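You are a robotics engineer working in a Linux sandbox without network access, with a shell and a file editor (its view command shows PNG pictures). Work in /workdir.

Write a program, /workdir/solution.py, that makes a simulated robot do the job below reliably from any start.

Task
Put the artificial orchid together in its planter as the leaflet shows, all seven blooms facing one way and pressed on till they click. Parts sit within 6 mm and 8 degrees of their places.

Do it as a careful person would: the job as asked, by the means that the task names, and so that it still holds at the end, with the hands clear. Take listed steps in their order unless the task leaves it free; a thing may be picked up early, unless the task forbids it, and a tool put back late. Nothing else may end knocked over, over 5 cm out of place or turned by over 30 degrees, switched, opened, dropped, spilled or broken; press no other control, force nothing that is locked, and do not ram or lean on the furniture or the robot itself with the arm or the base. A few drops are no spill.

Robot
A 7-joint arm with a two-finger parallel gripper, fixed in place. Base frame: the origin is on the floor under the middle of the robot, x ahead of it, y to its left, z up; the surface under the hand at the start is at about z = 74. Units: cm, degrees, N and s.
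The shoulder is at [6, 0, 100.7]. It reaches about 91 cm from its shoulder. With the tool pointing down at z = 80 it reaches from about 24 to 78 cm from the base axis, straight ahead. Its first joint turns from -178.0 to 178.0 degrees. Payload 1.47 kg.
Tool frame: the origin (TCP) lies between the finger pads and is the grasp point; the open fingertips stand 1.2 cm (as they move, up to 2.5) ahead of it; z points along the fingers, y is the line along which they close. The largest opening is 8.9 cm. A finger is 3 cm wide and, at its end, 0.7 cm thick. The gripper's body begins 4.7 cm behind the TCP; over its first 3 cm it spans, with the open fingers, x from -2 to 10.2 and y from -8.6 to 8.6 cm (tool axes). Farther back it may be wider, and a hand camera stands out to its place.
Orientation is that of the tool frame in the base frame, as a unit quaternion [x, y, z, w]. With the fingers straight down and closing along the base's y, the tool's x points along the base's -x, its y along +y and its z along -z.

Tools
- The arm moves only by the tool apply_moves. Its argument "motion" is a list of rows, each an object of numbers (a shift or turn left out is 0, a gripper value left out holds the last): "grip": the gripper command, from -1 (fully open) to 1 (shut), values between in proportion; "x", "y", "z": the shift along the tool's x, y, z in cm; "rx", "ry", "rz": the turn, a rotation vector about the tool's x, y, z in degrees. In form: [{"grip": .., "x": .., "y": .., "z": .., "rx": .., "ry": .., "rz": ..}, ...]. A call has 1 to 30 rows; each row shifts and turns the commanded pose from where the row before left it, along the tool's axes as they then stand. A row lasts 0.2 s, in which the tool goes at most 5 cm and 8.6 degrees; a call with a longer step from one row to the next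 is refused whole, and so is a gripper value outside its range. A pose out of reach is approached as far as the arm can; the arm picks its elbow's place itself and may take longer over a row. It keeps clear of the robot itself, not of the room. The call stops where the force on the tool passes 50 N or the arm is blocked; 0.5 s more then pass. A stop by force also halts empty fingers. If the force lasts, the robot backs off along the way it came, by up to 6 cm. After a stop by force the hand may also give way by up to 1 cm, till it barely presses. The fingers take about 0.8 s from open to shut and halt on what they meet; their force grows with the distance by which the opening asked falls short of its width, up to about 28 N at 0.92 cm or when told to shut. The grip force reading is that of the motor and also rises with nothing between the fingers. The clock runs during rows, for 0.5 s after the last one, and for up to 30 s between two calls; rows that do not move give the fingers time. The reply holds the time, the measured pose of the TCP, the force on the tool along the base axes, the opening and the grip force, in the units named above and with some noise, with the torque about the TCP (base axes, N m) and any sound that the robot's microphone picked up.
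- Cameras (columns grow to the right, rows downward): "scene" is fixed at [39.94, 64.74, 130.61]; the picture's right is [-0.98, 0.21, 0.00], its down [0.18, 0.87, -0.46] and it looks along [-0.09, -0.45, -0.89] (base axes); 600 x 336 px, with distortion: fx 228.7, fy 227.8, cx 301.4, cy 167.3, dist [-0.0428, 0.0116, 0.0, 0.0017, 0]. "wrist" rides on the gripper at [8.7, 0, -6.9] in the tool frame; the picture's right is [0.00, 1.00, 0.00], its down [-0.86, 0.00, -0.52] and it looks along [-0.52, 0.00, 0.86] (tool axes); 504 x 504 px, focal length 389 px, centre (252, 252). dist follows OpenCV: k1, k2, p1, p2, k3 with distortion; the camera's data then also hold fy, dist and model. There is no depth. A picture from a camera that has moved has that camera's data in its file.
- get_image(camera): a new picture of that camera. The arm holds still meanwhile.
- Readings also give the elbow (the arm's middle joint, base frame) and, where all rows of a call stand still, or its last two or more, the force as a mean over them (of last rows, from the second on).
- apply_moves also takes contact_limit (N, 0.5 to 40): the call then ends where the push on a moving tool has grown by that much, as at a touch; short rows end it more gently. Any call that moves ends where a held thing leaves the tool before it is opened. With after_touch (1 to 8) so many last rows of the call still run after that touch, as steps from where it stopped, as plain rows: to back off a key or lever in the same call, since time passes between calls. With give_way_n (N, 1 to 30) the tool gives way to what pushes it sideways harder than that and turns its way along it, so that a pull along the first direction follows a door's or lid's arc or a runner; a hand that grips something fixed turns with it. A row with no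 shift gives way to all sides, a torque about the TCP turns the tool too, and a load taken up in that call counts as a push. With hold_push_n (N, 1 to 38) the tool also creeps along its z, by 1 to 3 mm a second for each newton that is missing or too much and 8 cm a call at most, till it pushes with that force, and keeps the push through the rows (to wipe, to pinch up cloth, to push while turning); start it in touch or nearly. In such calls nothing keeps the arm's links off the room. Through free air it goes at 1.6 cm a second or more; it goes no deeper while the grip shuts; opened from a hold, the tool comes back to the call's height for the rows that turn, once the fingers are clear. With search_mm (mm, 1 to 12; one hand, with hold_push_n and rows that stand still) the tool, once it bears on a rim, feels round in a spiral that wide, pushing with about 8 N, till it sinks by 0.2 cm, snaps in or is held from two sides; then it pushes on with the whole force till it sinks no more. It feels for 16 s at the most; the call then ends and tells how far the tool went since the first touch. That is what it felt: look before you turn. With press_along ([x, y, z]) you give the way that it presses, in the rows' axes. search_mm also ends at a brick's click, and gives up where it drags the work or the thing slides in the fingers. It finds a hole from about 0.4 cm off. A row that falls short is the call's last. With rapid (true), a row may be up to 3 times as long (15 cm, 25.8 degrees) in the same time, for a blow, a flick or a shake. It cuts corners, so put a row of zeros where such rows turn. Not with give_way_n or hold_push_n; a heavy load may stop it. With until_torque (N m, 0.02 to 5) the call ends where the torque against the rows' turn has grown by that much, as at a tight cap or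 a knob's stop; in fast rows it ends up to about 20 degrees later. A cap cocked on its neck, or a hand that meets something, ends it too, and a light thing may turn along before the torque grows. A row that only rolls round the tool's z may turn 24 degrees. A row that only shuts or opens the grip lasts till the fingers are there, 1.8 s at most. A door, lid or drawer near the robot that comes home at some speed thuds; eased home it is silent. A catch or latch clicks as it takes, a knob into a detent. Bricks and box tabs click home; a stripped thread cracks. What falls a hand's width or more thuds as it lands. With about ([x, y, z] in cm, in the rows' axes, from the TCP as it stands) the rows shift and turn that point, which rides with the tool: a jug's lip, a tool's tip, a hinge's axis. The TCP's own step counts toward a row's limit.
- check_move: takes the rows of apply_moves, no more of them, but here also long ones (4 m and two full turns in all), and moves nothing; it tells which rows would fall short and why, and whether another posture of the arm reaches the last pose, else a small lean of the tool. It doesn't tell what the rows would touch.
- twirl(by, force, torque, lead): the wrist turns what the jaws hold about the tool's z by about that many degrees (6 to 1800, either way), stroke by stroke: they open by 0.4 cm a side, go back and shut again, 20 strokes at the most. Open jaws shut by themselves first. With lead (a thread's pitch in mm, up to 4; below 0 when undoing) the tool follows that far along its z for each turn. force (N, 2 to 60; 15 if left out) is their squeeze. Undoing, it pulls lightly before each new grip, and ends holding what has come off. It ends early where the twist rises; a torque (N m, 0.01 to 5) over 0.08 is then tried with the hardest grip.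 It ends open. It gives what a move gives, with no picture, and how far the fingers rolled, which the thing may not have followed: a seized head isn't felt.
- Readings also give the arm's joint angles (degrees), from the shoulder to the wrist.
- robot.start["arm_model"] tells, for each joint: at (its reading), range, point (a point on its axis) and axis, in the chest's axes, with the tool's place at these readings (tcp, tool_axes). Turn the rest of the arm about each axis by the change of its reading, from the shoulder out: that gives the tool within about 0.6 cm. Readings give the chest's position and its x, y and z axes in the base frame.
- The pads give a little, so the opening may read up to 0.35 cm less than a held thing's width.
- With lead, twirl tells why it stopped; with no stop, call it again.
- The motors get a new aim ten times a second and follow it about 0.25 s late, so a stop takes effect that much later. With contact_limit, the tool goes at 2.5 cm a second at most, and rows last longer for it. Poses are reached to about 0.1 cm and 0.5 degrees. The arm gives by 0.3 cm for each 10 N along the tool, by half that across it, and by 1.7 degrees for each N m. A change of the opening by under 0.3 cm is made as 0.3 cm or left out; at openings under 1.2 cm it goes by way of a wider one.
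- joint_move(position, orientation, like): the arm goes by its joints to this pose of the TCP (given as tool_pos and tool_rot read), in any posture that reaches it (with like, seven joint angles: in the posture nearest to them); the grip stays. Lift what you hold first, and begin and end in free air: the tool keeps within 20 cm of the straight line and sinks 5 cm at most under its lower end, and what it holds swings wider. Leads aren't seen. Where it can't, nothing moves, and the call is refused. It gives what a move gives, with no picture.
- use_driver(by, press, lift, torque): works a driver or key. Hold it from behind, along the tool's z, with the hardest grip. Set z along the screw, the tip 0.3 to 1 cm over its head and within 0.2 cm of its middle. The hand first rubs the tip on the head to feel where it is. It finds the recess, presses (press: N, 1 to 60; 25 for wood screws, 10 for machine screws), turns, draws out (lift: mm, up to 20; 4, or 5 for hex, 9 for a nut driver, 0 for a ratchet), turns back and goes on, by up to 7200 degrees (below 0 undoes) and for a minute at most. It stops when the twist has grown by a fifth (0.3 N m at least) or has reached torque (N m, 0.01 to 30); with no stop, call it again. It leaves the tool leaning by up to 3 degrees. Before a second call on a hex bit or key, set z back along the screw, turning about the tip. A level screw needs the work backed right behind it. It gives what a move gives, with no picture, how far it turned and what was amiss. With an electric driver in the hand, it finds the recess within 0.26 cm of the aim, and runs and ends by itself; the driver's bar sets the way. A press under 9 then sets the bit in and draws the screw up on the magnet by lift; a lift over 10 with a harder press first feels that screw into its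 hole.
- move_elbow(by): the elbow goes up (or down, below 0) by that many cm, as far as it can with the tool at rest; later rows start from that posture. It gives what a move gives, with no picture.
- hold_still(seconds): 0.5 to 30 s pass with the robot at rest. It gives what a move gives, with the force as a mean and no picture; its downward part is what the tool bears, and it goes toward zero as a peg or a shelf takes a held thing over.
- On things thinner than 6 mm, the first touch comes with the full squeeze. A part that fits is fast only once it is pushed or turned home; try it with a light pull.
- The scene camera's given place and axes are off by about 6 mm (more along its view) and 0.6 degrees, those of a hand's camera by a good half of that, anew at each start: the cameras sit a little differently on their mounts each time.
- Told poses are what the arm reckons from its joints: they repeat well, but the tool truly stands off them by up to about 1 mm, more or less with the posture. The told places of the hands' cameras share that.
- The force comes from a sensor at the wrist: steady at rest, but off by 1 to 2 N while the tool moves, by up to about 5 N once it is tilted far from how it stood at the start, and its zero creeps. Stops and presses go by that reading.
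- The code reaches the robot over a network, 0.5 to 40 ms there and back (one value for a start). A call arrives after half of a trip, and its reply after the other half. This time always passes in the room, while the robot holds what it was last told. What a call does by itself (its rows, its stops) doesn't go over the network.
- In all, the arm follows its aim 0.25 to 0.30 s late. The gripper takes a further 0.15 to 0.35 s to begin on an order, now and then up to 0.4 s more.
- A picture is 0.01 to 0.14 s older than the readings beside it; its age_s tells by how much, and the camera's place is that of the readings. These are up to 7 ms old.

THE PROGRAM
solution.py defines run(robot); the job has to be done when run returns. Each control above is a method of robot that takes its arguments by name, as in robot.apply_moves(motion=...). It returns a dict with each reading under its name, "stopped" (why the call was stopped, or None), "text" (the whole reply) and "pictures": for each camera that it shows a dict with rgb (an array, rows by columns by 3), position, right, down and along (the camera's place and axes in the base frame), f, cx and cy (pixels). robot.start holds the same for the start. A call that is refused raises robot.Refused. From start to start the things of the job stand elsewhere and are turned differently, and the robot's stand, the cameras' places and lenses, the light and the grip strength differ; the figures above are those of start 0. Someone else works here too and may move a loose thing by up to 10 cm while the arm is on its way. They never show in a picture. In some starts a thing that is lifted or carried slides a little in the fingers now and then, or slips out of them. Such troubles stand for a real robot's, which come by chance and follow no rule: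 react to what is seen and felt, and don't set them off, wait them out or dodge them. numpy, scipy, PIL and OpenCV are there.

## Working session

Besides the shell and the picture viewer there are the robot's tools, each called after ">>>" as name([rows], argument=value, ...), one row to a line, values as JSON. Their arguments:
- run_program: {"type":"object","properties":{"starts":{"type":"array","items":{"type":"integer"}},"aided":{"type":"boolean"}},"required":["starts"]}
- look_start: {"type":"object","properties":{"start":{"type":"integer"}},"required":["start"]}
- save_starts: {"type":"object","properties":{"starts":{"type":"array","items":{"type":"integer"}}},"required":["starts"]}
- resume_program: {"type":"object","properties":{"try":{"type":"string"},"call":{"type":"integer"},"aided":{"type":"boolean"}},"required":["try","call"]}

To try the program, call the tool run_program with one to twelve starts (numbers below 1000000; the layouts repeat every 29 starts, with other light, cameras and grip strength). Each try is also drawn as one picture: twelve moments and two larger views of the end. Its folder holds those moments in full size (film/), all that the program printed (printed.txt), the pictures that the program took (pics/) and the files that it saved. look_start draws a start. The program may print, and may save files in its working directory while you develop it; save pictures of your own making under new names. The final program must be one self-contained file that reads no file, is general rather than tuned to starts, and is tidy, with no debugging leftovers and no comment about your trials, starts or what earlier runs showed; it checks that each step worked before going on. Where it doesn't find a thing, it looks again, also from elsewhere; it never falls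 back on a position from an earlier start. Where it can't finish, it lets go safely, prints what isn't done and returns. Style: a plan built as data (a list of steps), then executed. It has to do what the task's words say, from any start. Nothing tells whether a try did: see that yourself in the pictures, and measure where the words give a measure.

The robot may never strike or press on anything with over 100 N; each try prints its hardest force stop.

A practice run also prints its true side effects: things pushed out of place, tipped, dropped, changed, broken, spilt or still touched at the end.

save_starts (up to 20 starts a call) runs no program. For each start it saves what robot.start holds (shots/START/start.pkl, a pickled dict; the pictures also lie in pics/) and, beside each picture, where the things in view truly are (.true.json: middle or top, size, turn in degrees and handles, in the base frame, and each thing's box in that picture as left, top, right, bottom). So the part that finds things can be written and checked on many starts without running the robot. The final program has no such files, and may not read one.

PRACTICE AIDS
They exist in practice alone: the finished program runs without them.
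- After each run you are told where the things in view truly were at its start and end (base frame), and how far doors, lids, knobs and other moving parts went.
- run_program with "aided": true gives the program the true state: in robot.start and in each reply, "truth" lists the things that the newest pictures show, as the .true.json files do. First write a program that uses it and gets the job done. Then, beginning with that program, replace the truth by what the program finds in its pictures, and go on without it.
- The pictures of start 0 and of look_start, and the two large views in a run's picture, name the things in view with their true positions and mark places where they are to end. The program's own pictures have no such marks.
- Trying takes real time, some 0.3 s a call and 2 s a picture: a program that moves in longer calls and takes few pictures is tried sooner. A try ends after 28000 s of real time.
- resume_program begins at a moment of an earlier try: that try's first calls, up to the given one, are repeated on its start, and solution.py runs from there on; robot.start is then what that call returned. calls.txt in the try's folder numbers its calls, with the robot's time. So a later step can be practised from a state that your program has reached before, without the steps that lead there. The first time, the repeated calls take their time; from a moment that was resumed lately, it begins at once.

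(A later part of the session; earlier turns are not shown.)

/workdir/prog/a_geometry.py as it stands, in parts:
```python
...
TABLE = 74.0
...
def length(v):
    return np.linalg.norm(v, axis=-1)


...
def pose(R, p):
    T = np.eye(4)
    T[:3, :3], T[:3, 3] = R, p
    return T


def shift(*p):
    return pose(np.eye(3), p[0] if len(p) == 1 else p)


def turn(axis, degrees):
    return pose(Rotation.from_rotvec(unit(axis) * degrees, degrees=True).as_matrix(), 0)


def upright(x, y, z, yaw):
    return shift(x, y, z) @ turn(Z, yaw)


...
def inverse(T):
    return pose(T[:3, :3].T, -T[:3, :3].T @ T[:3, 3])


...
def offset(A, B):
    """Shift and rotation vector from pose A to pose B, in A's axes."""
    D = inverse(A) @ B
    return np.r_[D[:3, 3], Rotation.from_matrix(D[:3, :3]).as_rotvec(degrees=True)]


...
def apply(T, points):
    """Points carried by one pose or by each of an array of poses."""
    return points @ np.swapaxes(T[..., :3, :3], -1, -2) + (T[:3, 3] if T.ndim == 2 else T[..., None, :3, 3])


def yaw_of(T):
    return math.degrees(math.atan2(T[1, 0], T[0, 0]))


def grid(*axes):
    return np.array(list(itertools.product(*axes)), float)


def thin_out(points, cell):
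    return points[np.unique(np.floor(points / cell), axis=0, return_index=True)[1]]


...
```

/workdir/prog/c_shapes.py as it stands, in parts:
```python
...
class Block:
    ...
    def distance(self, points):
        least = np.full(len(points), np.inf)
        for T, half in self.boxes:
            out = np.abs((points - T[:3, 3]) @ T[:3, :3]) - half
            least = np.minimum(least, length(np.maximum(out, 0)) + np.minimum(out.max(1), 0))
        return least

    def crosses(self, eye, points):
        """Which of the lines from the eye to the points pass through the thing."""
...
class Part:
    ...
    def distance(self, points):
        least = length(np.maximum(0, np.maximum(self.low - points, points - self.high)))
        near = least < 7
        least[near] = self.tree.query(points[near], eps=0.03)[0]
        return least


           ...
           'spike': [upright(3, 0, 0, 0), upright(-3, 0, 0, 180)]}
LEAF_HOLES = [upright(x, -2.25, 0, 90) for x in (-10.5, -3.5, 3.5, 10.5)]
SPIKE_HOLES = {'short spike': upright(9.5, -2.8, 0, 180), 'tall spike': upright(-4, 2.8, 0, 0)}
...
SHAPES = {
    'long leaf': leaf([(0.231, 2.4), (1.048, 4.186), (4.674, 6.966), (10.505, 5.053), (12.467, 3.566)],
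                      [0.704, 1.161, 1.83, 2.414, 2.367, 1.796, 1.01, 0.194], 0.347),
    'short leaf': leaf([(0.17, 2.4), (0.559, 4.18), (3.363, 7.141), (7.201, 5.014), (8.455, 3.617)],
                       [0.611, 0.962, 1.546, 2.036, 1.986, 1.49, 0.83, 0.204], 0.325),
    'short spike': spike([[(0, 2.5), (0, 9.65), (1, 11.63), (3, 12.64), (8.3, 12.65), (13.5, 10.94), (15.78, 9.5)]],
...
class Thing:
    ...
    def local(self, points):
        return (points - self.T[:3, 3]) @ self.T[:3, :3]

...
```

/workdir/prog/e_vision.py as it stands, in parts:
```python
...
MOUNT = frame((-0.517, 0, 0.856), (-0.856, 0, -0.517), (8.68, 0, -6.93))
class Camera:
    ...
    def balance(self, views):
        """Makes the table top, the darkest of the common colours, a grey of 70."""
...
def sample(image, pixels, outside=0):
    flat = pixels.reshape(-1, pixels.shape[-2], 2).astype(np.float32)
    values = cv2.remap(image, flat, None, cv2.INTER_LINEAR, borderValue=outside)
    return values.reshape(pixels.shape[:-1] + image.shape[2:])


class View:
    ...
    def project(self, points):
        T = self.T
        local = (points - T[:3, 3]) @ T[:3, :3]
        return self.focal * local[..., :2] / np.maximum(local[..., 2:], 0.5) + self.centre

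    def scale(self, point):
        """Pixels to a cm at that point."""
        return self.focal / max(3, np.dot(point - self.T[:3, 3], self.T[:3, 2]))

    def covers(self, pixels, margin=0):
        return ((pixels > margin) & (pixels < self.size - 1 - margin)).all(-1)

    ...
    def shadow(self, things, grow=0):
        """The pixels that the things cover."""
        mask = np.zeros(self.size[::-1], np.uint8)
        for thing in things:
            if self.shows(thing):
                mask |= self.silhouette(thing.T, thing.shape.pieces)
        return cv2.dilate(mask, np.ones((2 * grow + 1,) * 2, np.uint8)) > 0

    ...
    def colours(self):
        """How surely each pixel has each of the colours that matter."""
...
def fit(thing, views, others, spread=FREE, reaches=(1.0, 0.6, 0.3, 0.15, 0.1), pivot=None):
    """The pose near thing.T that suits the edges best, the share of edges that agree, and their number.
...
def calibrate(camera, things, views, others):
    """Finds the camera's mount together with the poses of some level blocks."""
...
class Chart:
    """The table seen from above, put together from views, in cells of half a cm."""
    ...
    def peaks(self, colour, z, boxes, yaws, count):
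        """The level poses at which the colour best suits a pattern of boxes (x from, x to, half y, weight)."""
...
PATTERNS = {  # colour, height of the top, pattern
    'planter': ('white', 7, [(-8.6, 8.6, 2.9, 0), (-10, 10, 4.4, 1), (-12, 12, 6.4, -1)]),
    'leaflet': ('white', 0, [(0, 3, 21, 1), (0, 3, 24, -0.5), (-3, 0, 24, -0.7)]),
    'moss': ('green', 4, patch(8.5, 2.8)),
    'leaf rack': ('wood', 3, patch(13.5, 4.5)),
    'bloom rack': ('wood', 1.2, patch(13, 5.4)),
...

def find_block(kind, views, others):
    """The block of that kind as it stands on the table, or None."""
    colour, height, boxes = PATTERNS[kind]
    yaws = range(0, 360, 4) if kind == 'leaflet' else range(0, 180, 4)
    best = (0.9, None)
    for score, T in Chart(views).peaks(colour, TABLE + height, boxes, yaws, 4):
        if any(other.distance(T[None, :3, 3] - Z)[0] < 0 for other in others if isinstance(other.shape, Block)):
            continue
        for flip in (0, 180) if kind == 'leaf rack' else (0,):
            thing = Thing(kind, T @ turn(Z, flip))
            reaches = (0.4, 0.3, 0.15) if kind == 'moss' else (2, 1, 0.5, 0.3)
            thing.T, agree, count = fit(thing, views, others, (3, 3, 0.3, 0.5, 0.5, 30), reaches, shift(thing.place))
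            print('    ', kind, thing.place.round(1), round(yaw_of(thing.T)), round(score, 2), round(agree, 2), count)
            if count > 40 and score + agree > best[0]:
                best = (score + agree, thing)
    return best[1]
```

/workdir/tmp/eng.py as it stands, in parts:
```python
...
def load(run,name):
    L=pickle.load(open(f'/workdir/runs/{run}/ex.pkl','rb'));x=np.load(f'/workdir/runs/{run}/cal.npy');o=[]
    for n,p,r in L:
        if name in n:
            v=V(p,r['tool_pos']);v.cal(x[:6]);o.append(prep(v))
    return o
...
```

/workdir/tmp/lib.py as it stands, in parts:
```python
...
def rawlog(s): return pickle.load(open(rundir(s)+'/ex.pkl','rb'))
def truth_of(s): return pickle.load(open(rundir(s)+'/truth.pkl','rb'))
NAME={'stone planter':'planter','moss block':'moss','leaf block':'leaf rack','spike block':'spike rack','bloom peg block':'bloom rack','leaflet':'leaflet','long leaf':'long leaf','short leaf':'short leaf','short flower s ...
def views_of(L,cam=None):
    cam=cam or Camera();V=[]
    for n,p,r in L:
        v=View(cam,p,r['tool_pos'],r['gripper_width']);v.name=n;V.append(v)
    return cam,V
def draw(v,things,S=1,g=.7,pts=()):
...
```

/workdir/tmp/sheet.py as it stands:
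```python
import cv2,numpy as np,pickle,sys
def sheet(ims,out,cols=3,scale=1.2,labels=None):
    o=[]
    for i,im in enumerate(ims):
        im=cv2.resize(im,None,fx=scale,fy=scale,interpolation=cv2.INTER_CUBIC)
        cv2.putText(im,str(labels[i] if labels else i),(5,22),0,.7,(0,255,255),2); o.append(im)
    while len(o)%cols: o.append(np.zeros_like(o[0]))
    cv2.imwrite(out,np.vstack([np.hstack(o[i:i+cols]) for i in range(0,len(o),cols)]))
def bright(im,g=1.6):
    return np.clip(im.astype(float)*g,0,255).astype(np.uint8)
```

```bash
cd /workdir && sed -i "/print('    ', kind, thing.place.round(1)/d" prog/e_vision.py && cat > tmp/v1.py <<'E'
exec(open('/workdir/tmp/lib.py').read())
def blocks(s):
    cam,V=views_of(rawlog(s));S=[v for v in V if v.name=='survey']
    cam.balance(S)
    pl=find_block('planter',S,[])
    calibrate(cam,[pl],S,[pl])
    m0=offset(MOUNT,cam.mount)
    mo=find_block('moss',S,[pl])
    th=[pl,mo]
    calibrate(cam,th,S,th)
    return cam,V,S,th,m0
if __name__=='__main__':
  for s in map(int,sys.argv[1:]):
    t0=time.time()
    cam,V,S,th,m0=blocks(s)
    ag=[round(fit(t,S,th,(1e-3,)*6,(0.15,))[1],2) for t in th]
    line=f'{s} {m0.round(2)} {offset(MOUNT,cam.mount).round(2)} {ag}'
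    tr=truth_of(s)
    for k in ('leaf rack','bloom rack','spike rack','leaflet'):
        b=find_block(k,S,th)
        t=[t for t in tr if NAME.get(t['name'])==k]
        if b is None: line+=f' {k}:None';continue
        th.append(b)
        if t:
            t=t[0];c=b.place if k!='leaflet' else apply(b.T,np.array([9.65,0,0]))
            line+=f" | {length(c[:2]-t['centre'][:2]):.1f} {(yaw_of(b.T)-t['yaw']+45)%90-45:.0f} {fit(b,S,th,(1e-3,)*6,(0.15,))[1]:.2f}"
    print(line,round(time.time()-t0,1),flush=True)
E
(python tmp/v1.py $(seq 29 43) > tmp/o1 & python tmp/v1.py $(seq 44 57) > tmp/o2; wait); cat tmp/o1 tmp/o2
```

```text
29 [-0.08  0.31  0.09  0.01  0.37  0.55] [-0.21  0.34  0.14  0.03  0.52  0.54] [np.float64(0.99), np.float64(1.0)] | 0.1 0 0.94 | 0.1 -0 1.00 6.0
30 [-0.11 -0.04  0.37 -0.14  0.11  0.05] [-0.3   0.12  0.4   0.07  0.31  0.  ] [np.float64(1.0), np.float64(1.0)] | 0.0 0 0.52 | 0.0 0 0.94 5.4
31 [ 0.24 -0.08 -0.4   0.08 -0.09 -0.3 ] [ 0.17  0.04 -0.36  0.2  -0.02 -0.31] [np.float64(1.0), np.float64(1.0)] | 0.0 0 0.57 | 0.1 -0 0.98 5.7
32 [ 0.13 -0.05 -0.44  0.31  0.03  0.4 ] [ 0.1   0.03 -0.39  0.4   0.05  0.38] [np.float64(1.0), np.float64(1.0)] | 0.1 -0 0.50 | 0.1 0 0.96 | 0.2 0 0.97 5.6
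33 [ 0.18  0.09 -0.55 -0.19  0.   -0.18] [ 0.19  0.16 -0.55 -0.09 -0.   -0.21] [np.float64(0.99), np.float64(1.0)] | 0.1 -0 0.97 | 0.1 0 0.98 6.2
34 [-0.07 -0.11  0.35 -0.23 -0.    0.1 ] [-0.14 -0.    0.39 -0.11  0.08  0.1 ] [np.float64(1.0), np.float64(1.0)] | 0.0 0 0.51 | 0.1 -0 0.93 | 0.1 0 0.88 | 0.1 -0 1.00 6.4
35 [ 0.19 -0.3   0.2   0.17 -0.02 -0.21] [ 0.28 -0.08  0.15  0.44 -0.11 -0.21] [np.float64(1.0), np.float64(1.0)] | 0.2 -0 0.55 | 0.2 1 0.98 | 0.2 0 0.93 5.8
36 [ 0.18 -0.45  0.62  0.28  0.04  0.15] [ 0.2  -0.34  0.64  0.39  0.01  0.15] [np.float64(0.95), np.float64(1.0)] | 0.1 -0 0.55 | 0.0 -0 0.94 | 0.1 0 0.99 5.9
37 [ 0.22 -0.11 -0.7  -0.07  0.21  0.13] [ 0.08  0.05 -0.64  0.13  0.33  0.05] [np.float64(1.0), np.float64(1.0)] | 0.2 0 0.54 | 0.2 -0 0.97 5.1
38 [ 0.29 -0.09  0.47  0.15  0.23  0.09] [ 0.28 -0.16  0.54  0.08  0.24  0.11] [np.float64(0.99), np.float64(1.0)] | 0.1 0 0.56 | 0.0 -0 0.99 5.8
39 [ 0.   -0.21 -0.17  0.2   0.09  0.07] [-0.11 -0.07 -0.12  0.36  0.2   0.02] [np.float64(0.98), np.float64(1.0)] | 0.1 -0 0.55 | 0.2 -0 0.94 5.6
40 [ 0.19  0.15 -0.35 -0.06  0.13 -0.35] [ 0.08  0.27 -0.31  0.1   0.23 -0.4 ] [np.float64(1.0), np.float64(1.0)] | 0.0 -0 0.54 | 0.0 0 0.98 6.1
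41 [ 0.41 -0.34 -0.02 -0.08  0.14  0.01] [ 0.42 -0.33 -0.02 -0.07  0.13  0.01] [np.float64(1.0), np.float64(1.0)] | 0.0 -0 0.99 6.2
42 [ 0.2   0.22 -0.38 -0.21 -0.11 -0.05] [ 0.26  0.21 -0.4  -0.22 -0.19 -0.09] [np.float64(1.0), np.float64(1.0)] | 0.1 -0 0.56 | 0.2 -0 0.98 | 0.1 0 0.97 7.1
43 [-0.11  0.02  0.29 -0.05 -0.07 -0.02] [-0.26  0.16  0.38  0.09  0.03 -0.1 ] [np.float64(1.0), np.float64(1.0)] | 0.0 0 0.58 | 0.1 -0 0.89 6.8
44 [-0.22 -0.28  0.19  0.21 -0.08  0.33] [-0.27 -0.2   0.18  0.31 -0.02  0.33] [np.float64(1.0), np.float64(1.0)] | 0.1 0 0.56 | 0.1 0 0.96 | 0.1 -0 1.00 6.2
45 [-0.3  -0.11 -0.07 -0.14  0.24 -0.29] [-0.22  0.02 -0.11  0.02  0.11 -0.32] [np.float64(1.0), np.float64(1.0)] | 0.1 0 0.59 | 0.0 0 0.90 | 0.0 0 0.97 | 0.1 0 0.99 5.8
46 [-0.   -0.14  0.65 -0.2  -0.01 -0.22] [-0.03 -0.03  0.67 -0.09  0.03 -0.24] [np.float64(1.0), np.float64(1.0)] | 0.1 0 0.60 | 0.0 -0 0.92 | 0.1 -0 1.00 5.8
47 [-0.    0.18  0.25  0.3  -0.12 -0.08] [-0.03  0.21  0.24  0.34 -0.09 -0.09] [np.float64(1.0), np.float64(1.0)] | 0.1 -0 0.56 | 0.0 0 0.98 | 0.2 0 0.95 5.4
48 [ 0.16 -0.22  0.15 -0.17  0.27 -0.1 ] [ 0.06 -0.13  0.18 -0.08  0.38 -0.1 ] [np.float64(1.0), np.float64(1.0)] | 0.1 -0 0.59 | 0.0 0 0.96 | 0.0 0 0.99 | 0.0 0 0.99 5.9
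49 [ 0.08  0.12 -0.3   0.03 -0.18  0.18] [ 0.3   0.11 -0.2   0.03 -0.43  0.24] [np.float64(1.0), np.float64(1.0)] | 48.4 -21 0.48 | 0.1 0 0.98 | 0.0 -0 1.00 5.8
50 [-0.04  0.26 -0.29 -0.08 -0.03  0.13] [-0.17  0.36 -0.3   0.05  0.11  0.11] [np.float64(1.0), np.float64(1.0)] | 0.1 -0 0.57 | 0.1 -0 0.94 | 0.0 0 0.98 5.7
51 [0.06 0.4  0.11 0.1  0.22 0.04] [-0.06  0.48  0.13  0.2   0.33  0.01] [np.float64(1.0), np.float64(1.0)] | 0.1 -0 0.56 | 0.1 0 0.98 | 0.0 0 0.99 6.7
52 [ 0.03 -0.2  -0.23  0.07  0.11  0.  ] [-0.16 -0.06 -0.26  0.26  0.32 -0.03] [np.float64(0.98), np.float64(1.0)] | 0.1 0 0.56 | 0.1 -0 0.97 5.0
53 [ 0.06 -0.1  -0.27 -0.03 -0.15 -0.16] [ 0.   -0.03 -0.28  0.07 -0.08 -0.17] [np.float64(1.0), np.float64(1.0)] | 0.1 0 0.59 | 0.1 -0 0.98 | 0.1 0 1.00 6.6
54 [ 0.08  0.1  -0.47 -0.08 -0.01 -0.03] [ 0.05  0.09 -0.47 -0.08  0.03 -0.03] [np.float64(1.0), np.float64(0.38)] | 0.1 0 0.55 | 0.0 -0 0.98 | 0.1 -0 0.97 5.9
55 [-0.14  0.16 -0.3  -0.22  0.16 -0.06] [-0.32  0.25 -0.26 -0.12  0.36 -0.06] [np.float64(0.97), np.float64(1.0)] | 0.1 0 0.56 | 0.1 1 0.98 | 0.1 0 0.98 6.3
56 [-0.18  0.03  0.41  0.21  0.12  0.02] [-0.37  0.16  0.49  0.36  0.27 -0.  ] [np.float64(1.0), np.float64(1.0)] | 0.0 0 0.59 | 0.1 0 0.94 | 0.1 1 1.00 7.2
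57 [-0.09 -0.03 -0.48  0.04 -0.26  0.17] [-0.18  0.1  -0.48  0.21 -0.18  0.12] [np.float64(1.0), np.float64(1.0)] | 0.1 -0 0.55 | 0.0 -0 0.91 | 0.0 -0 0.94 6.5
```

```bash
cd /workdir && cat > tmp/v2.py <<'E'
exec(open('/workdir/tmp/v1.py').read().split("if __name__")[0])
def crop(v,t,things,S=3,R=None):
    im=draw(v,things,S);c=(v.project(t.middle)*S).astype(int);R=R or 200
    im=cv2.copyMakeBorder(im,R,R,R,R,0);c=np.clip(c,0,504*S)
    return im[c[1]:c[1]+2*R,c[0]:c[0]+2*R]
def central(V,t): return sorted(V,key=lambda v:length(v.project(t.middle)-(252,200))+1000*(np.dot(t.middle-v.T[:3,3],v.T[:3,2])<3))
if __name__=='__main__':
  ims=[]
  for s in (30,49,54):
    cam,V,S,th,m0=blocks(s)
    for k in ('leaf rack','bloom rack','spike rack','leaflet'):
        b=find_block(k,S,th)
        if b is not None: th.append(b)
    for t in th[1:5]:
        ims.append(crop(central(S,t)[0],t,th,2,220))
  sheet(ims,'tmp/a.png',4,1)
E
python tmp/v2.py
```

```text
(no output)
```

View /workdir/tmp/a.png

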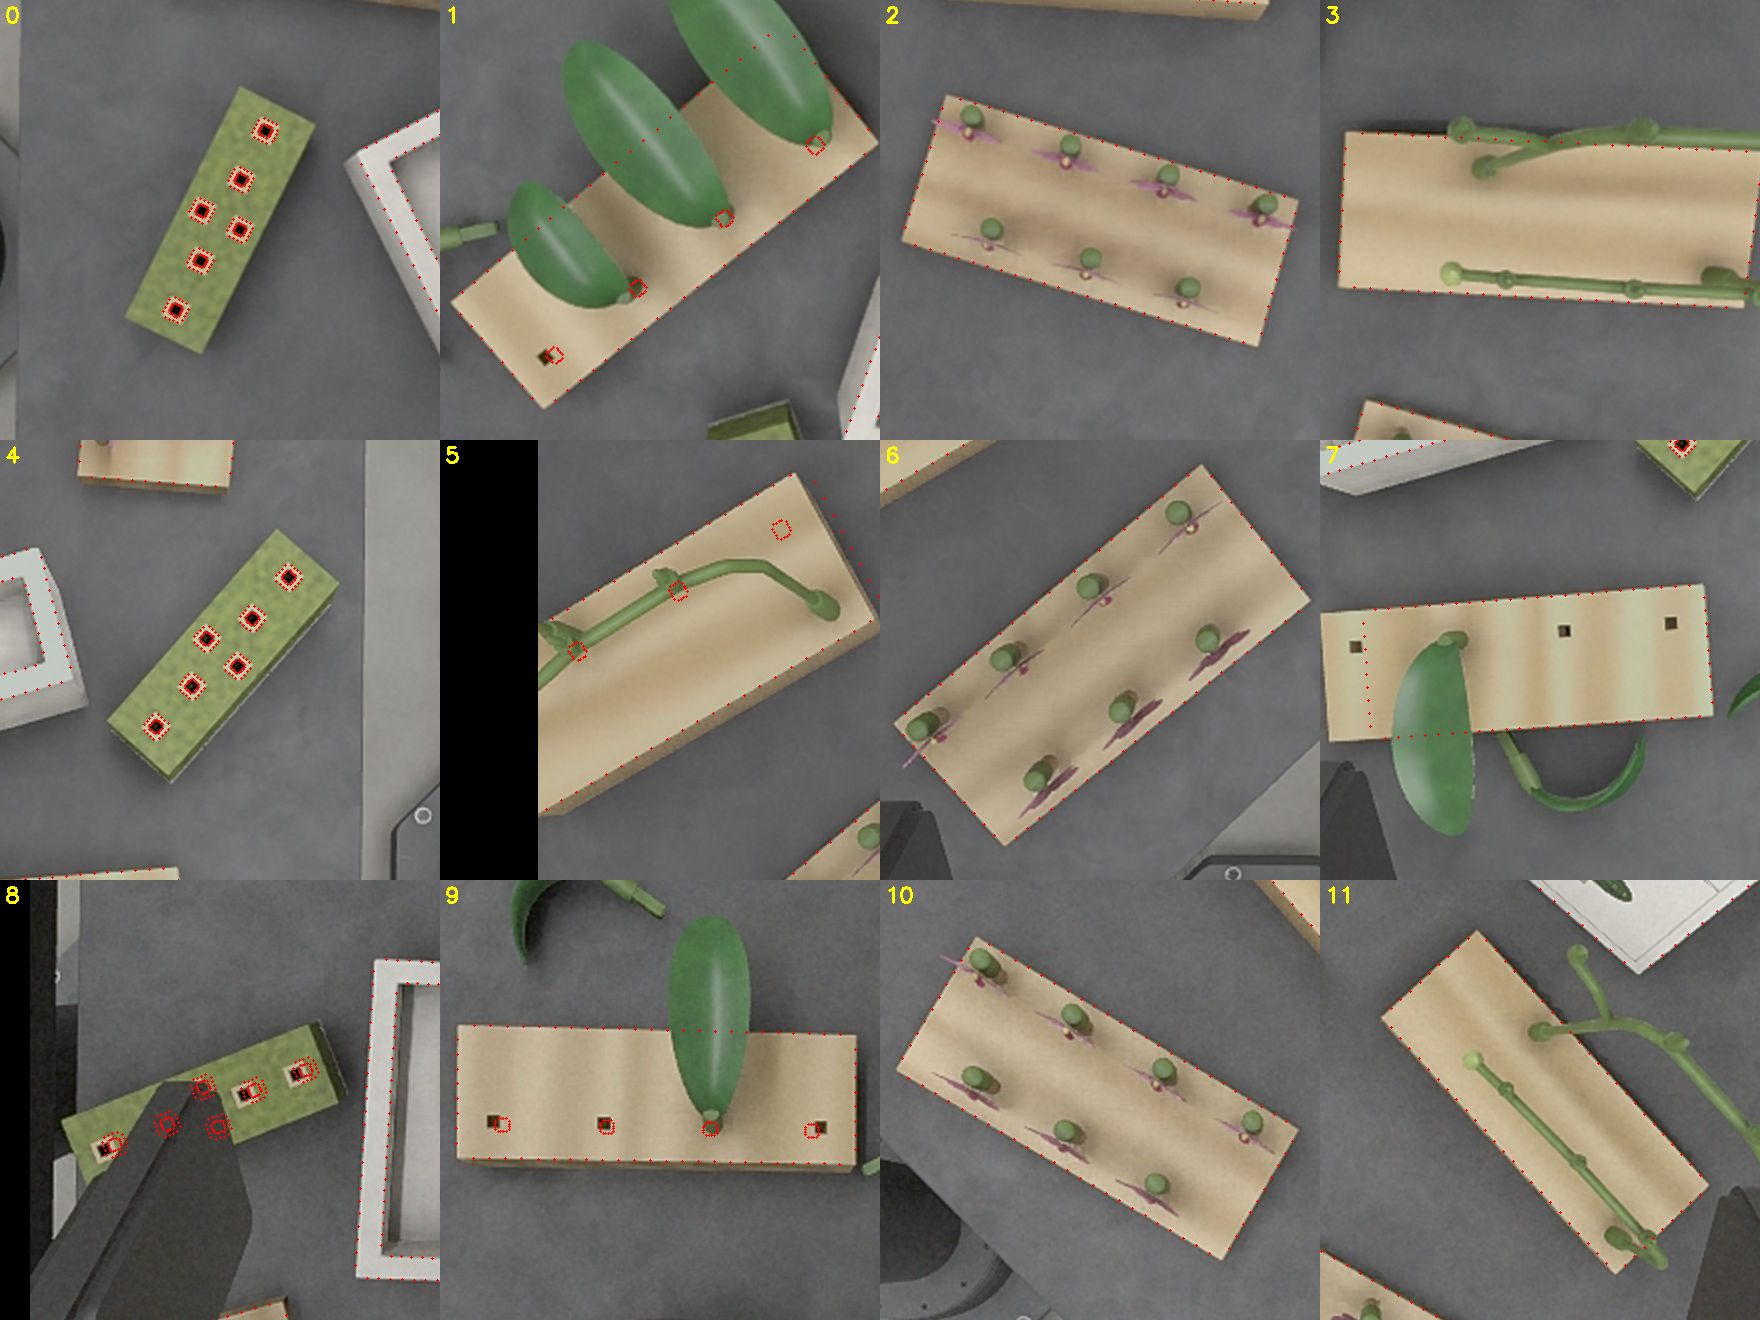

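```bash
cd /workdir && python - <<'E'
import re
s=open('prog/c_shapes.py').read()
s=s.replace("LEAF_HOLES = [upright(x, -2.25, 0, 90) for x in (-10.5, -3.5, 3.5, 10.5)]","LEAF_HOLES = [upright(x, -2.2, 0, 90) for x in (-11.1, -3.7, 3.7, 11.1)]")
open('prog/c_shapes.py','w').write(s)
s=open('prog/e_vision.py').read()
s=s[:s.index('def find_block')]
s+='''def find_block(kind, views, others):
    """The likeliest block of that kind as it stands on the table, with a score, or None."""
    colour, height, boxes = PATTERNS[kind]
    yaws = range(0, 360, 4) if kind == 'leaflet' else range(0, 180, 4)
    tries = {'moss': [shift(x, y, 0) for x, y in grid([0, -0.6, 0.6], [0, -0.6, 0.6])],
             'leaf rack': [np.eye(4), turn(Z, 180)]}.get(kind, [np.eye(4)])
    reaches = (0.4, 0.3, 0.15) if kind == 'moss' else (2, 1, 0.5, 0.3)
    best = None
    for match, T in Chart(views).peaks(colour, TABLE + height, boxes, yaws, 4):
        if any(other.distance(T[None, :3, 3] - Z)[0] < 0 for other in others if isinstance(other.shape, Block)):
            continue
        for change in tries:
            thing = Thing(kind, T @ change)
            thing.T, agree, count = fit(thing, views, others, (3, 3, 0.3, 0.5, 0.5, 30), reaches, shift(thing.place))
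            thing.score = agree + match
            if count > 40 and thing.score > (best.score if best else 0.9):
                best = thing
            if agree > 0.9:
                break
    return best


class Field:
    """For the cells round a spot: how far they lie, as the views see them, from pixels of a colour."""
    CELL = 0.4

    def __init__(self, views, colour, low, high, others):
        self.low = low
        axes = [np.arange(a, b, self.CELL) for a, b in zip(low, high)]
        points = np.stack(np.meshgrid(*axes, indexing='ij'), -1).astype(np.float32)
        flat = points.reshape(-1, 3)
        blocks = [t for t in others if isinstance(t.shape, Block) and t.distance(flat[::97]).min() < 12]
        total, seen = np.full(len(flat), 0.1), np.full(len(flat), 0.25)
        for view in views:
            pixels = view.project(flat)
            if not view.covers(pixels[::97]).any():
                continue
            blind = view.fingers | view.shadow([t for t in others if t.kind == 'moss' or isinstance(t.shape, Part)], 2)
            gap = cv2.distanceTransform(((view.colours[colour] < 0.5) | blind).astype(np.uint8), cv2.DIST_L2, 3)
            gap, free = np.moveaxis(sample(np.dstack([gap, ~blind]).astype(np.float32),
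                                           pixels.reshape(len(points), -1, 2)), 2, 0).reshape(2, -1)
            gap = np.sqrt(np.minimum(gap / view.scale((low + high) / 2), 2))
            for block in blocks:
                if block.kind != 'room':
                    behind = np.flatnonzero(sample(view.shadow([block]).astype(np.uint8),
                                                   pixels.reshape(len(points), -1, 2)).ravel() * free * gap)
                    free[behind[block.shape.crosses(block.local(view.T[:3, 3]), block.local(flat[behind]))]] = 0
            total, seen = total + gap * free, seen + free
        self.cost = np.pad((total / seen).reshape(points.shape[:3]), 1, constant_values=1.5)

    def at(self, points):
        cells = np.clip(((points - self.low) / self.CELL + 1.5).astype(int), 0, np.array(self.cost.shape) - 1)
        return self.cost[cells[..., 0], cells[..., 1], cells[..., 2]]


def likely_poses(shape, fields, spot, count=5):
    """Poses of a part near the spot whose points have the right colours, by random trial and improvement."""
    random = np.random.default_rng(0)

    def cost(R, middles):
        return sum(fields[colour].at((spots - shape.middle) @ R.transpose(0, 2, 1) + middles[:, None]).mean(1)
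                   for colour, spots in shape.spots.items())
    R = Rotation.random(30000, random).as_matrix()
    middles = spot + random.uniform(-1, 1, (len(R), 3)) * (6, 6, 0)
    middles[:, 2] = TABLE - (R[:, 2] @ (shape.hull - shape.middle).T).min(1) + random.exponential(1, len(R))
    costs = cost(R, middles)
    for keep, size in zip(np.geomspace(1500, 100, 40).astype(int), np.geomspace(1.2, 0.12, 40)):
        best = np.argsort(costs)[:keep]
        R, middles, costs = R[best], middles[best], costs[best]
        for _ in range(3):
            tried_R = Rotation.from_rotvec(random.normal(0, 0.2 * size, (keep, 3))).as_matrix() @ R
            tried_middles = middles + random.normal(0, 0.7 * size, (keep, 3))
            tried = cost(tried_R, tried_middles)
            better = tried < costs
            R[better], middles[better], costs[better] = tried_R[better], tried_middles[better], tried[better]
    poses = []
    for i in np.argsort(costs):
        T = pose(R[i], middles[i] - R[i] @ shape.middle)
        if all(length(apply(T, shape.hull) - apply(other, shape.hull)).max() > 2.5 for other in poses):
            poses.append(T)
    return poses[:count]


def stray_spots(views, colour, others):
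    """Places on the table where the views show that colour though no known thing lies there, largest first."""
    points = []
    for view in views:
        known = view.shadow([t for t in others if t.kind == 'moss' or isinstance(t.shape, Part)], 4)
        known |= view.fingers | view.shadow([t for t in others if t.kind == 'leaflet'], 2)
        rows, columns = np.nonzero(((view.colours[colour] > 0.7) & ~known)[::2, ::2])
        rays = np.c_[(2 * np.c_[columns, rows] - view.centre) / view.focal, np.ones(len(rows))] @ view.T[:3, :3].T
        rays = rays[rays[:, 2] < -0.3]
        points.append(thin_out(view.T[:3, 3] + rays * (TABLE + 2 - view.T[2, 3]) / rays[:, 2:], 0.5))
    points = np.concatenate(points)
    points, spots = points[length(points[:, :2]) < 100], []
    while len(points):
        crowd = cKDTree(points).query_ball_point(points, 6, return_length=True)
        if crowd.max() < 12:
            break
        spots.append(points[length(points - points[crowd.argmax()]) < 6].mean(0))
        points = points[length(points - spots[-1]) > 8]
    return spots


def find_part(kinds, views, others, spot):
    """The part of one of those kinds that lies loose near the spot, or None."""
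    size = max(length(SHAPES[kind].hull - SHAPES[kind].middle).max() for kind in kinds)
    low = np.r_[spot[:2] - size - 6, TABLE - 0.3]
    high = np.r_[spot[:2] + size + 6, TABLE + 14]
    fields = {colour: Field(views, colour, low, high, others) for colour in SHAPES[kinds[0]].spots}
    found = [Thing(kind, T) for kind in kinds for T in likely_poses(SHAPES[kind], fields, spot)]
    for thing in found:
        thing.T, agree, count = fit(thing, views, others, reaches=(0.8, 0.5, 0.3, 0.2))
        thing.score = agree * count / (count + 15)
    best = max(found, key=lambda thing: thing.score)
    return best if best.score > 0.55 else None
'''
open('prog/e_vision.py','w').write(s)
E
cat > tmp/v3.py <<'E'
exec(open('/workdir/tmp/v2.py').read().split("if __name__")[0])
def allblocks(s):
    cam,V,S,th,m0=blocks(s)
    kinds=['leaf rack','bloom rack','spike rack','leaflet']
    while kinds:
        f=[b for b in (find_block(k,S,th) for k in kinds) if b]
        if not f: break
        b=max(f,key=lambda t:t.score);th.append(b);kinds.remove(b.kind)
    return cam,V,S,th
if __name__=='__main__':
  for s in map(int,sys.argv[1:]):
    cam,V,S,th=allblocks(s)
    pickle.dump((cam.mount,cam.gain,[(t.kind,t.T) for t in th]),open(f'tmp/blk{s}.pkl','wb'))
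    print(s,[(t.kind,round(float(fit(t,S,th,(1e-3,)*6,(0.15,))[1]),2)) for t in th],flush=True)
E
(python tmp/v3.py $(seq 29 43) > tmp/o1 & python tmp/v3.py $(seq 44 57) > tmp/o2; wait); cat tmp/o1 tmp/o2
```

```text
Traceback (most recent call last):
Traceback (most recent call last):
  File "/workdir/tmp/v3.py", line 1, in <module>
    exec(open('/workdir/tmp/v2.py').read().split("if __name__")[0])
    ~~~~^^^^^^^^^^^^^^^^^^^^^^^^^^^^^^^^^^^^^^^^^^^^^^^^^^^^^^^^^^^
  File "<string>", line 1
    exec(open('/workdir/tmp/v1.py').read().split("
                                                 ^
SyntaxError: unterminated string literal (detected at line 1)
  File "/workdir/tmp/v3.py", line 1, in <module>
    exec(open('/workdir/tmp/v2.py').read().split("if __name__")[0])
    ~~~~^^^^^^^^^^^^^^^^^^^^^^^^^^^^^^^^^^^^^^^^^^^^^^^^^^^^^^^^^^^
  File "<string>", line 1
    exec(open('/workdir/tmp/v1.py').read().split("
                                                 ^
SyntaxError: unterminated string literal (detected at line 1)
```

```bash
cd /workdir && cat >> tmp/lib.py <<'E'
def crop(v,t,things,S=3,R=None):
    im=draw(v,things,S);c=(v.project(t.middle)*S).astype(int);R=R or 200
    im=cv2.copyMakeBorder(im,R,R,R,R,0);c=np.clip(c,0,504*S)
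    return im[c[1]:c[1]+2*R,c[0]:c[0]+2*R]
def central(V,t): return sorted(V,key=lambda v:length(v.project(t.middle)-(252,200))+1000*(np.dot(t.middle-v.T[:3,3],v.T[:3,2])<3))
def loadblk(s,name='blk'):
    cam,V=views_of(rawlog(s));cam.mount,cam.gain,th=pickle.load(open(f'/workdir/tmp/{name}{s}.pkl','rb'))
    return cam,V,[v for v in V if v.name=='survey'],[Thing(k,T) for k,T in th]
E
cat > tmp/v3.py <<'E'
exec(open('/workdir/tmp/lib.py').read())
def allblocks(s):
    cam,V=views_of(rawlog(s));S=[v for v in V if v.name=='survey']
    cam.balance(S)
    pl=find_block('planter',S,[])
    calibrate(cam,[pl],S,[pl])
    th=[pl,find_block('moss',S,[pl])]
    calibrate(cam,th,S,th)
    kinds=['leaf rack','bloom rack','spike rack','leaflet']
    while kinds:
        f=[b for b in (find_block(k,S,th) for k in kinds) if b]
        if not f: break
        b=max(f,key=lambda t:t.score);th.append(b);kinds.remove(b.kind)
    return cam,V,S,th
for s in map(int,sys.argv[1:]):
    cam,V,S,th=allblocks(s)
    pickle.dump((cam.mount,cam.gain,[(t.kind,t.T) for t in th]),open(f'tmp/blk{s}.pkl','wb'))
    print(s,[(t.kind,round(float(fit(t,S,th,(1e-3,)*6,(0.15,))[1]),2)) for t in th],flush=True)
E
(python tmp/v3.py $(seq 29 43) > tmp/o1 & python tmp/v3.py $(seq 44 57) > tmp/o2; wait); cat tmp/o1 tmp/o2
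```

```text
29 [('planter', 0.99), ('moss', 1.0), ('leaflet', 1.0), ('bloom rack', 0.93), ('leaf rack', 0.87), ('spike rack', 0.94)]
30 [('planter', 1.0), ('moss', 1.0), ('leaflet', 0.99), ('bloom rack', 0.94), ('spike rack', 0.94), ('leaf rack', 0.64)]
31 [('planter', 1.0), ('moss', 1.0), ('leaflet', 1.0), ('bloom rack', 0.98), ('spike rack', 0.98), ('leaf rack', 0.76)]
32 [('planter', 1.0), ('moss', 1.0), ('leaflet', 1.0), ('bloom rack', 0.96), ('spike rack', 0.97), ('leaf rack', 0.78)]
33 [('planter', 0.99), ('moss', 1.0), ('leaflet', 0.98), ('bloom rack', 0.98), ('spike rack', 0.97), ('leaf rack', 0.73)]
34 [('planter', 1.0), ('moss', 1.0), ('bloom rack', 0.93), ('leaflet', 1.0), ('spike rack', 0.88), ('leaf rack', 0.74)]
35 [('planter', 1.0), ('moss', 1.0), ('spike rack', 0.98), ('bloom rack', 0.91), ('leaflet', 0.93), ('leaf rack', 0.77)]
36 [('planter', 0.95), ('moss', 1.0), ('leaflet', 0.99), ('bloom rack', 0.94), ('spike rack', 0.97), ('leaf rack', 0.8)]
37 [('planter', 1.0), ('moss', 1.0), ('bloom rack', 0.98), ('leaflet', 0.92), ('spike rack', 0.97), ('leaf rack', 0.84)]
38 [('planter', 0.99), ('moss', 1.0), ('leaflet', 0.99), ('bloom rack', 0.95), ('leaf rack', 0.86), ('spike rack', 0.94)]
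39 [('planter', 0.98), ('moss', 1.0), ('bloom rack', 0.95), ('leaf rack', 0.84), ('leaflet', 0.93), ('spike rack', 0.94)]
40 [('planter', 1.0), ('moss', 1.0), ('bloom rack', 0.96), ('leaflet', 0.96), ('spike rack', 0.98), ('leaf rack', 0.8)]
41 [('planter', 1.0), ('moss', 1.0), ('leaflet', 0.99), ('bloom rack', 0.94), ('spike rack', 0.96), ('leaf rack', 0.83)]
42 [('planter', 1.0), ('moss', 1.0), ('leaflet', 0.97), ('bloom rack', 0.89), ('spike rack', 0.98), ('leaf rack', 0.79)]
43 [('planter', 1.0), ('moss', 1.0), ('leaflet', 1.0), ('bloom rack', 0.95), ('leaf rack', 0.79), ('spike rack', 0.89)]
44 [('planter', 1.0), ('moss', 1.0), ('bloom rack', 0.94), ('leaflet', 1.0), ('spike rack', 0.96), ('leaf rack', 0.75)]
45 [('planter', 1.0), ('moss', 1.0), ('spike rack', 0.97), ('leaflet', 0.99), ('bloom rack', 0.9), ('leaf rack', 0.82)]
46 [('planter', 1.0), ('moss', 1.0), ('leaf rack', 0.87), ('leaflet', 1.0), ('bloom rack', 0.91), ('spike rack', 0.92)]
47 [('planter', 1.0), ('moss', 1.0), ('bloom rack', 0.98), ('leaflet', 0.95), ('leaf rack', 0.87), ('spike rack', 0.97)]
48 [('planter', 1.0), ('moss', 1.0), ('bloom rack', 0.96), ('leaflet', 0.99), ('spike rack', 0.99), ('leaf rack', 0.74)]
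49 [('planter', 1.0), ('moss', 1.0), ('bloom rack', 0.98), ('leaflet', 1.0), ('spike rack', 0.99), ('leaf rack', 0.78)]
50 [('planter', 1.0), ('moss', 1.0), ('leaflet', 0.96), ('bloom rack', 0.94), ('spike rack', 0.98), ('leaf rack', 0.85)]
51 [('planter', 1.0), ('moss', 1.0), ('bloom rack', 0.98), ('leaflet', 0.99), ('leaf rack', 0.86), ('spike rack', 0.99)]
52 [('planter', 0.98), ('moss', 1.0), ('leaflet', 0.98), ('bloom rack', 0.98), ('spike rack', 0.97), ('leaf rack', 0.86)]
53 [('planter', 1.0), ('moss', 1.0), ('leaflet', 1.0), ('leaf rack', 0.88), ('bloom rack', 0.92), ('spike rack', 0.98)]
54 [('planter', 1.0), ('moss', 1.0), ('bloom rack', 0.92), ('spike rack', 0.98), ('leaflet', 0.98), ('leaf rack', 0.77)]
55 [('planter', 0.97), ('moss', 1.0), ('bloom rack', 0.92), ('leaflet', 0.98), ('spike rack', 0.98), ('leaf rack', 0.75)]
56 [('planter', 1.0), ('moss', 1.0), ('leaflet', 1.0), ('bloom rack', 0.94), ('leaf rack', 0.88), ('spike rack', 0.93)]
57 [('planter', 1.0), ('moss', 1.0), ('leaflet', 1.0), ('bloom rack', 0.91), ('spike rack', 0.94), ('leaf rack', 0.75)]
```

```bash
cd /workdir && cat > tmp/v4.py <<'E'
exec(open('/workdir/tmp/lib.py').read())
RACKS={'bloom rack':[('bloom',T) for T in POSTS],'spike rack':list(SPIKE_HOLES.items()),
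       'leaf rack':[(k,T) for T in LEAF_HOLES for k in ('long leaf','short leaf')]}
def racked(rack,views,others):
    best=None
    for flip in (0,180):
        f=[]
        for kind,T in RACKS[rack.kind]:
            t=Thing(kind,rack.T@turn(Z,flip)@T)
            t.T,ag,n=fit(t,views,others,(.3,.3,.1,3,3,5),(.8,.5,.3,.15),t.T);t.score=ag*n/(n+15);t.nom=T;f.append(t)
        sc=sum(t.score for t in f)
        if best is None or sc>best[0]: best=(sc,flip,f)
    rack.T=rack.T@turn(Z,best[1])
    return best[2]
for s in map(int,sys.argv[1:]):
    cam,V,S,th=loadblk(s);t0=time.time()
    for rack in [t for t in th if t.kind in RACKS]:
        f=racked(rack,S,th)
        print(s,rack.kind,[round(float(t.score),2) for t in f])
        if rack.kind!='leaf rack' or 1:
            for t in f:
                if t.score>.6 and len(sys.argv)<5: print('    ',t.kind,(inverse(rack.T)@t.T)[:3,3].round(2),offset(rack.T@t.nom,t.T)[3:].round(1))
    print(time.time()-t0)
E
python tmp/v4.py 30 35 41
```

```text
30 bloom rack [0.28, 0.39, 0.5, 0.57, 0.6, 0.56, 0.63]
     bloom [-3.39  3.8   1.88] [-0.1  2.8 -0. ]
     bloom [10.2   3.82  1.87] [ 0.4  3.2 -0.1]
30 spike rack [0.88, 0.9]
     short spike [ 9.94 -2.77 -0.  ] [-0.1  2.2  0. ]
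     tall spike [-3.99  2.81  0.02] [ 0.2  2.1 -0. ]
30 leaf rack [0.01, 0.01, 0.3, 0.93, 0.95, 0.46, 0.95, 0.52]
     short leaf [-3.68 -1.94  0.03] [ 0.1  1.8 -0. ]
     long leaf [ 3.7  -1.95  0.02] [0.3 1.9 0.1]
     long leaf [11.13 -1.92 -0.  ] [-0.1  1.6  0.2]
2.0443077087402344
35 spike rack [0.9, 0.86]
     short spike [ 9.98 -2.8   0.04] [-0.2  2.2  0. ]
     tall spike [-3.96  2.81  0.06] [ 0.4  2.2 -0. ]
35 bloom rack [0.31, 0.42, 0.51, 0.58, 0.5, 0.47, 0.55]
35 leaf rack [0.03, 0.0, 0.0, 0.0, 0.95, 0.42, 0.0, 0.0]
     long leaf [ 3.75 -1.95  0.06] [-0.2  1.7  0.1]
3.0056405067443848
41 bloom rack [0.28, 0.31, 0.27, 0.37, 0.31, 0.35, 0.5]
41 spike rack [0.82, 0.87]
     short spike [ 9.99 -2.81 -0.1 ] [ 0.   2.1 -0. ]
     tall spike [-3.92  2.78 -0.1 ] [-0.   2.3  0.1]
41 leaf rack [0.0, 0.0, 0.39, 0.89, 0.0, 0.0, 0.0, 0.0]
     short leaf [-3.66 -1.98  0.  ] [-0.8  2.4 -0.3]
2.9454572200775146
```

```bash
cd /workdir && python - <<'E'
s=open('prog/c_shapes.py').read()
a=s.index('LEAF_HOLES = ');b=s.index('BOARD = ')
s=s[:a]+'''LEAF_HOLES = [upright(x, -1.95, 0, 90) for x in (-11.1, -3.7, 3.7, 11.1)]
POSTS = [upright(x, y, 1.87, -90) for x, y in [(-6.8, -3), (0, -3), (6.8, -3), (-10.2, 3.8), (-3.4, 3.8), (3.4, 3.8),
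                                               (10.2, 3.8)]]
RACKS = {'leaf rack': [(kind, T) for T in LEAF_HOLES for kind in ('long leaf', 'short leaf')],
         'spike rack': [('short spike', upright(10, -2.8, 0, 180)), ('tall spike', upright(-4, 2.8, 0, 0))],
         'bloom rack': [('bloom', T) for T in POSTS]}
'''+s[b:]
open('prog/c_shapes.py','w').write(s)
s=open('prog/e_vision.py').read()
s=s.replace('''class Field:''','''def find_racked(rack, views, others):
    """The parts that stand in a rack. The rack is turned end for end if that suits them better."""
    ways = []
    for flip in (0, 180):
        parts = [Thing(kind, rack.T @ turn(Z, flip) @ T @ turn(Y, 2)) for kind, T in RACKS[rack.kind]]
        for part in parts:
            part.T, agree, count = fit(part, views, others, (0.2, 0.2, 0.1, 2, 2, 4), (0.6, 0.3, 0.2), part.T)
            part.score = agree * count / (count + 15)
        ways.append((sum(part.score ** 2 for part in parts), flip, parts))
    _, flip, parts = max(ways)
    rack.T = rack.T @ turn(Z, flip)
    return [part for part in parts if part.score > {'leaf rack': 0.7, 'spike rack': 0.5}.get(rack.kind, 0.15)]


class Field:''')
open('prog/e_vision.py','w').write(s)
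E
cat > tmp/v5.py <<'E'
exec(open('/workdir/tmp/lib.py').read())
for s in map(int,sys.argv[1:]):
    cam,V,S,th=loadblk(s);t0=time.time()
    for rack in [t for t in th if t.kind in RACKS]:
        th+=find_racked(rack,S,th)
    tried=[];log=[]
    while True:
        kinds=[k for k in ('long leaf','short leaf') if sum(t.kind==k for t in th)<2]
        spots=[p for p in stray_spots(S,'green',th) if all(length(p-q)>3 for q in tried)]
        if not kinds or not spots: break
        t=find_part(kinds,S,th,spots[0])
        if t: th.append(t)
        else: tried.append(spots[0]);log.append(spots[0][:2].round())
    pickle.dump((cam.mount,cam.gain,[(t.kind,t.T) for t in th]),open(f'tmp/all{s}.pkl','wb'))
    print(s,sum(t.kind=='bloom' for t in th),sum('spike' in t.kind for t in th)-1,[(t.kind[0],round(float(t.score),2)) for t in th if t.kind.endswith('leaf')],log,round(time.time()-t0,1),flush=True)
E
(python tmp/v5.py $(seq 29 43) > tmp/o1 & python tmp/v5.py $(seq 44 57) > tmp/o2; wait); cat tmp/o1 tmp/o2
```

```text
29 7 2 [('l', 0.94), ('s', 0.84), ('s', 0.79), ('l', 0.89)] [] 9.1
30 7 2 [('s', 0.93), ('l', 0.96), ('l', 0.94), ('s', 0.85)] [] 4.7
31 7 2 [('l', 0.95), ('l', 0.94), ('s', 0.86), ('s', 0.87)] [] 6.9
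32 7 2 [('l', 0.86), ('s', 0.8), ('s', 0.87)] [array([38., 68.])] 13.8
33 7 2 [('l', 0.91), ('s', 0.91), ('s', 0.89), ('l', 0.89)] [] 8.9
34 7 2 [('l', 0.94), ('s', 0.83), ('l', 0.83)] [array([47., 23.])] 12.2
35 7 2 [('l', 0.95), ('l', 0.95), ('s', 0.89), ('s', 0.87)] [] 8.4
36 7 2 [('l', 0.95), ('s', 0.89), ('s', 0.83), ('l', 0.91)] [] 12.1
37 7 2 [('l', 0.82), ('s', 0.88), ('l', 0.91), ('s', 0.88)] [] 11.9
38 7 2 [('l', 0.93), ('l', 0.94), ('s', 0.82), ('s', 0.86)] [] 10.1
39 7 2 [('l', 0.88), ('s', 0.92), ('s', 0.95), ('l', 0.91)] [] 9.6
40 7 2 [('l', 0.92), ('l', 0.94), ('s', 0.75), ('s', 0.87)] [] 7.6
41 7 2 [('s', 0.88), ('l', 0.84), ('l', 0.92), ('s', 0.79)] [] 8.0
42 7 2 [('l', 0.95), ('s', 0.83), ('s', 0.83), ('l', 0.89)] [] 5.8
43 7 2 [('l', 0.95), ('s', 0.9), ('s', 0.9), ('l', 0.95)] [] 5.5
44 7 2 [('l', 0.95), ('l', 0.89), ('s', 0.9), ('s', 0.89)] [] 8.0
45 7 2 [('l', 0.95), ('l', 0.95), ('s', 0.91), ('s', 0.9)] [] 9.2
46 7 2 [('s', 0.91), ('l', 0.91), ('s', 0.85), ('l', 0.93)] [] 10.2
47 7 2 [('s', 0.86), ('l', 0.92), ('l', 0.9), ('s', 0.83)] [] 10.5
48 7 2 [('s', 0.92), ('l', 0.93), ('s', 0.87), ('l', 0.89)] [] 6.3
49 7 2 [('l', 0.91), ('s', 0.92), ('l', 0.93), ('s', 0.87)] [] 9.2
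50 7 2 [('l', 0.93), ('l', 0.91), ('s', 0.88), ('s', 0.85)] [] 10.0
51 7 2 [('l', 0.93), ('l', 0.95), ('s', 0.84), ('s', 0.85)] [] 10.0
52 7 2 [('l', 0.92), ('s', 0.89), ('s', 0.91), ('l', 0.9)] [] 12.4
53 7 2 [('s', 0.91), ('s', 0.88), ('l', 0.93), ('l', 0.94)] [] 10.4
54 7 2 [('l', 0.95), ('s', 0.9), ('l', 0.91), ('s', 0.9)] [] 6.6
55 7 2 [('l', 0.96), ('s', 0.91), ('s', 0.91), ('l', 0.93)] [] 10.2
56 7 2 [('l', 0.88), ('l', 0.91), ('s', 0.87), ('s', 0.89)] [] 8.3
57 7 2 [('s', 0.95), ('l', 0.95), ('s', 0.84), ('l', 0.92)] [] 5.6
```

```bash
cd /workdir && cat > tmp/v6.py <<'E'
exec(open('/workdir/tmp/lib.py').read())
ims=[]
for s,p in ((32,(38,68)),(34,(47,23))):
    cam,V,S,th=loadblk(s,'all')
    t=Thing('bloom',shift(*p,76))
    for v in central(S,t)[:4]: ims.append(crop(v,t,th,2,220))
sheet(ims,'tmp/a.png',4,1)
E
python tmp/v6.py
```

```text
(no output)
```

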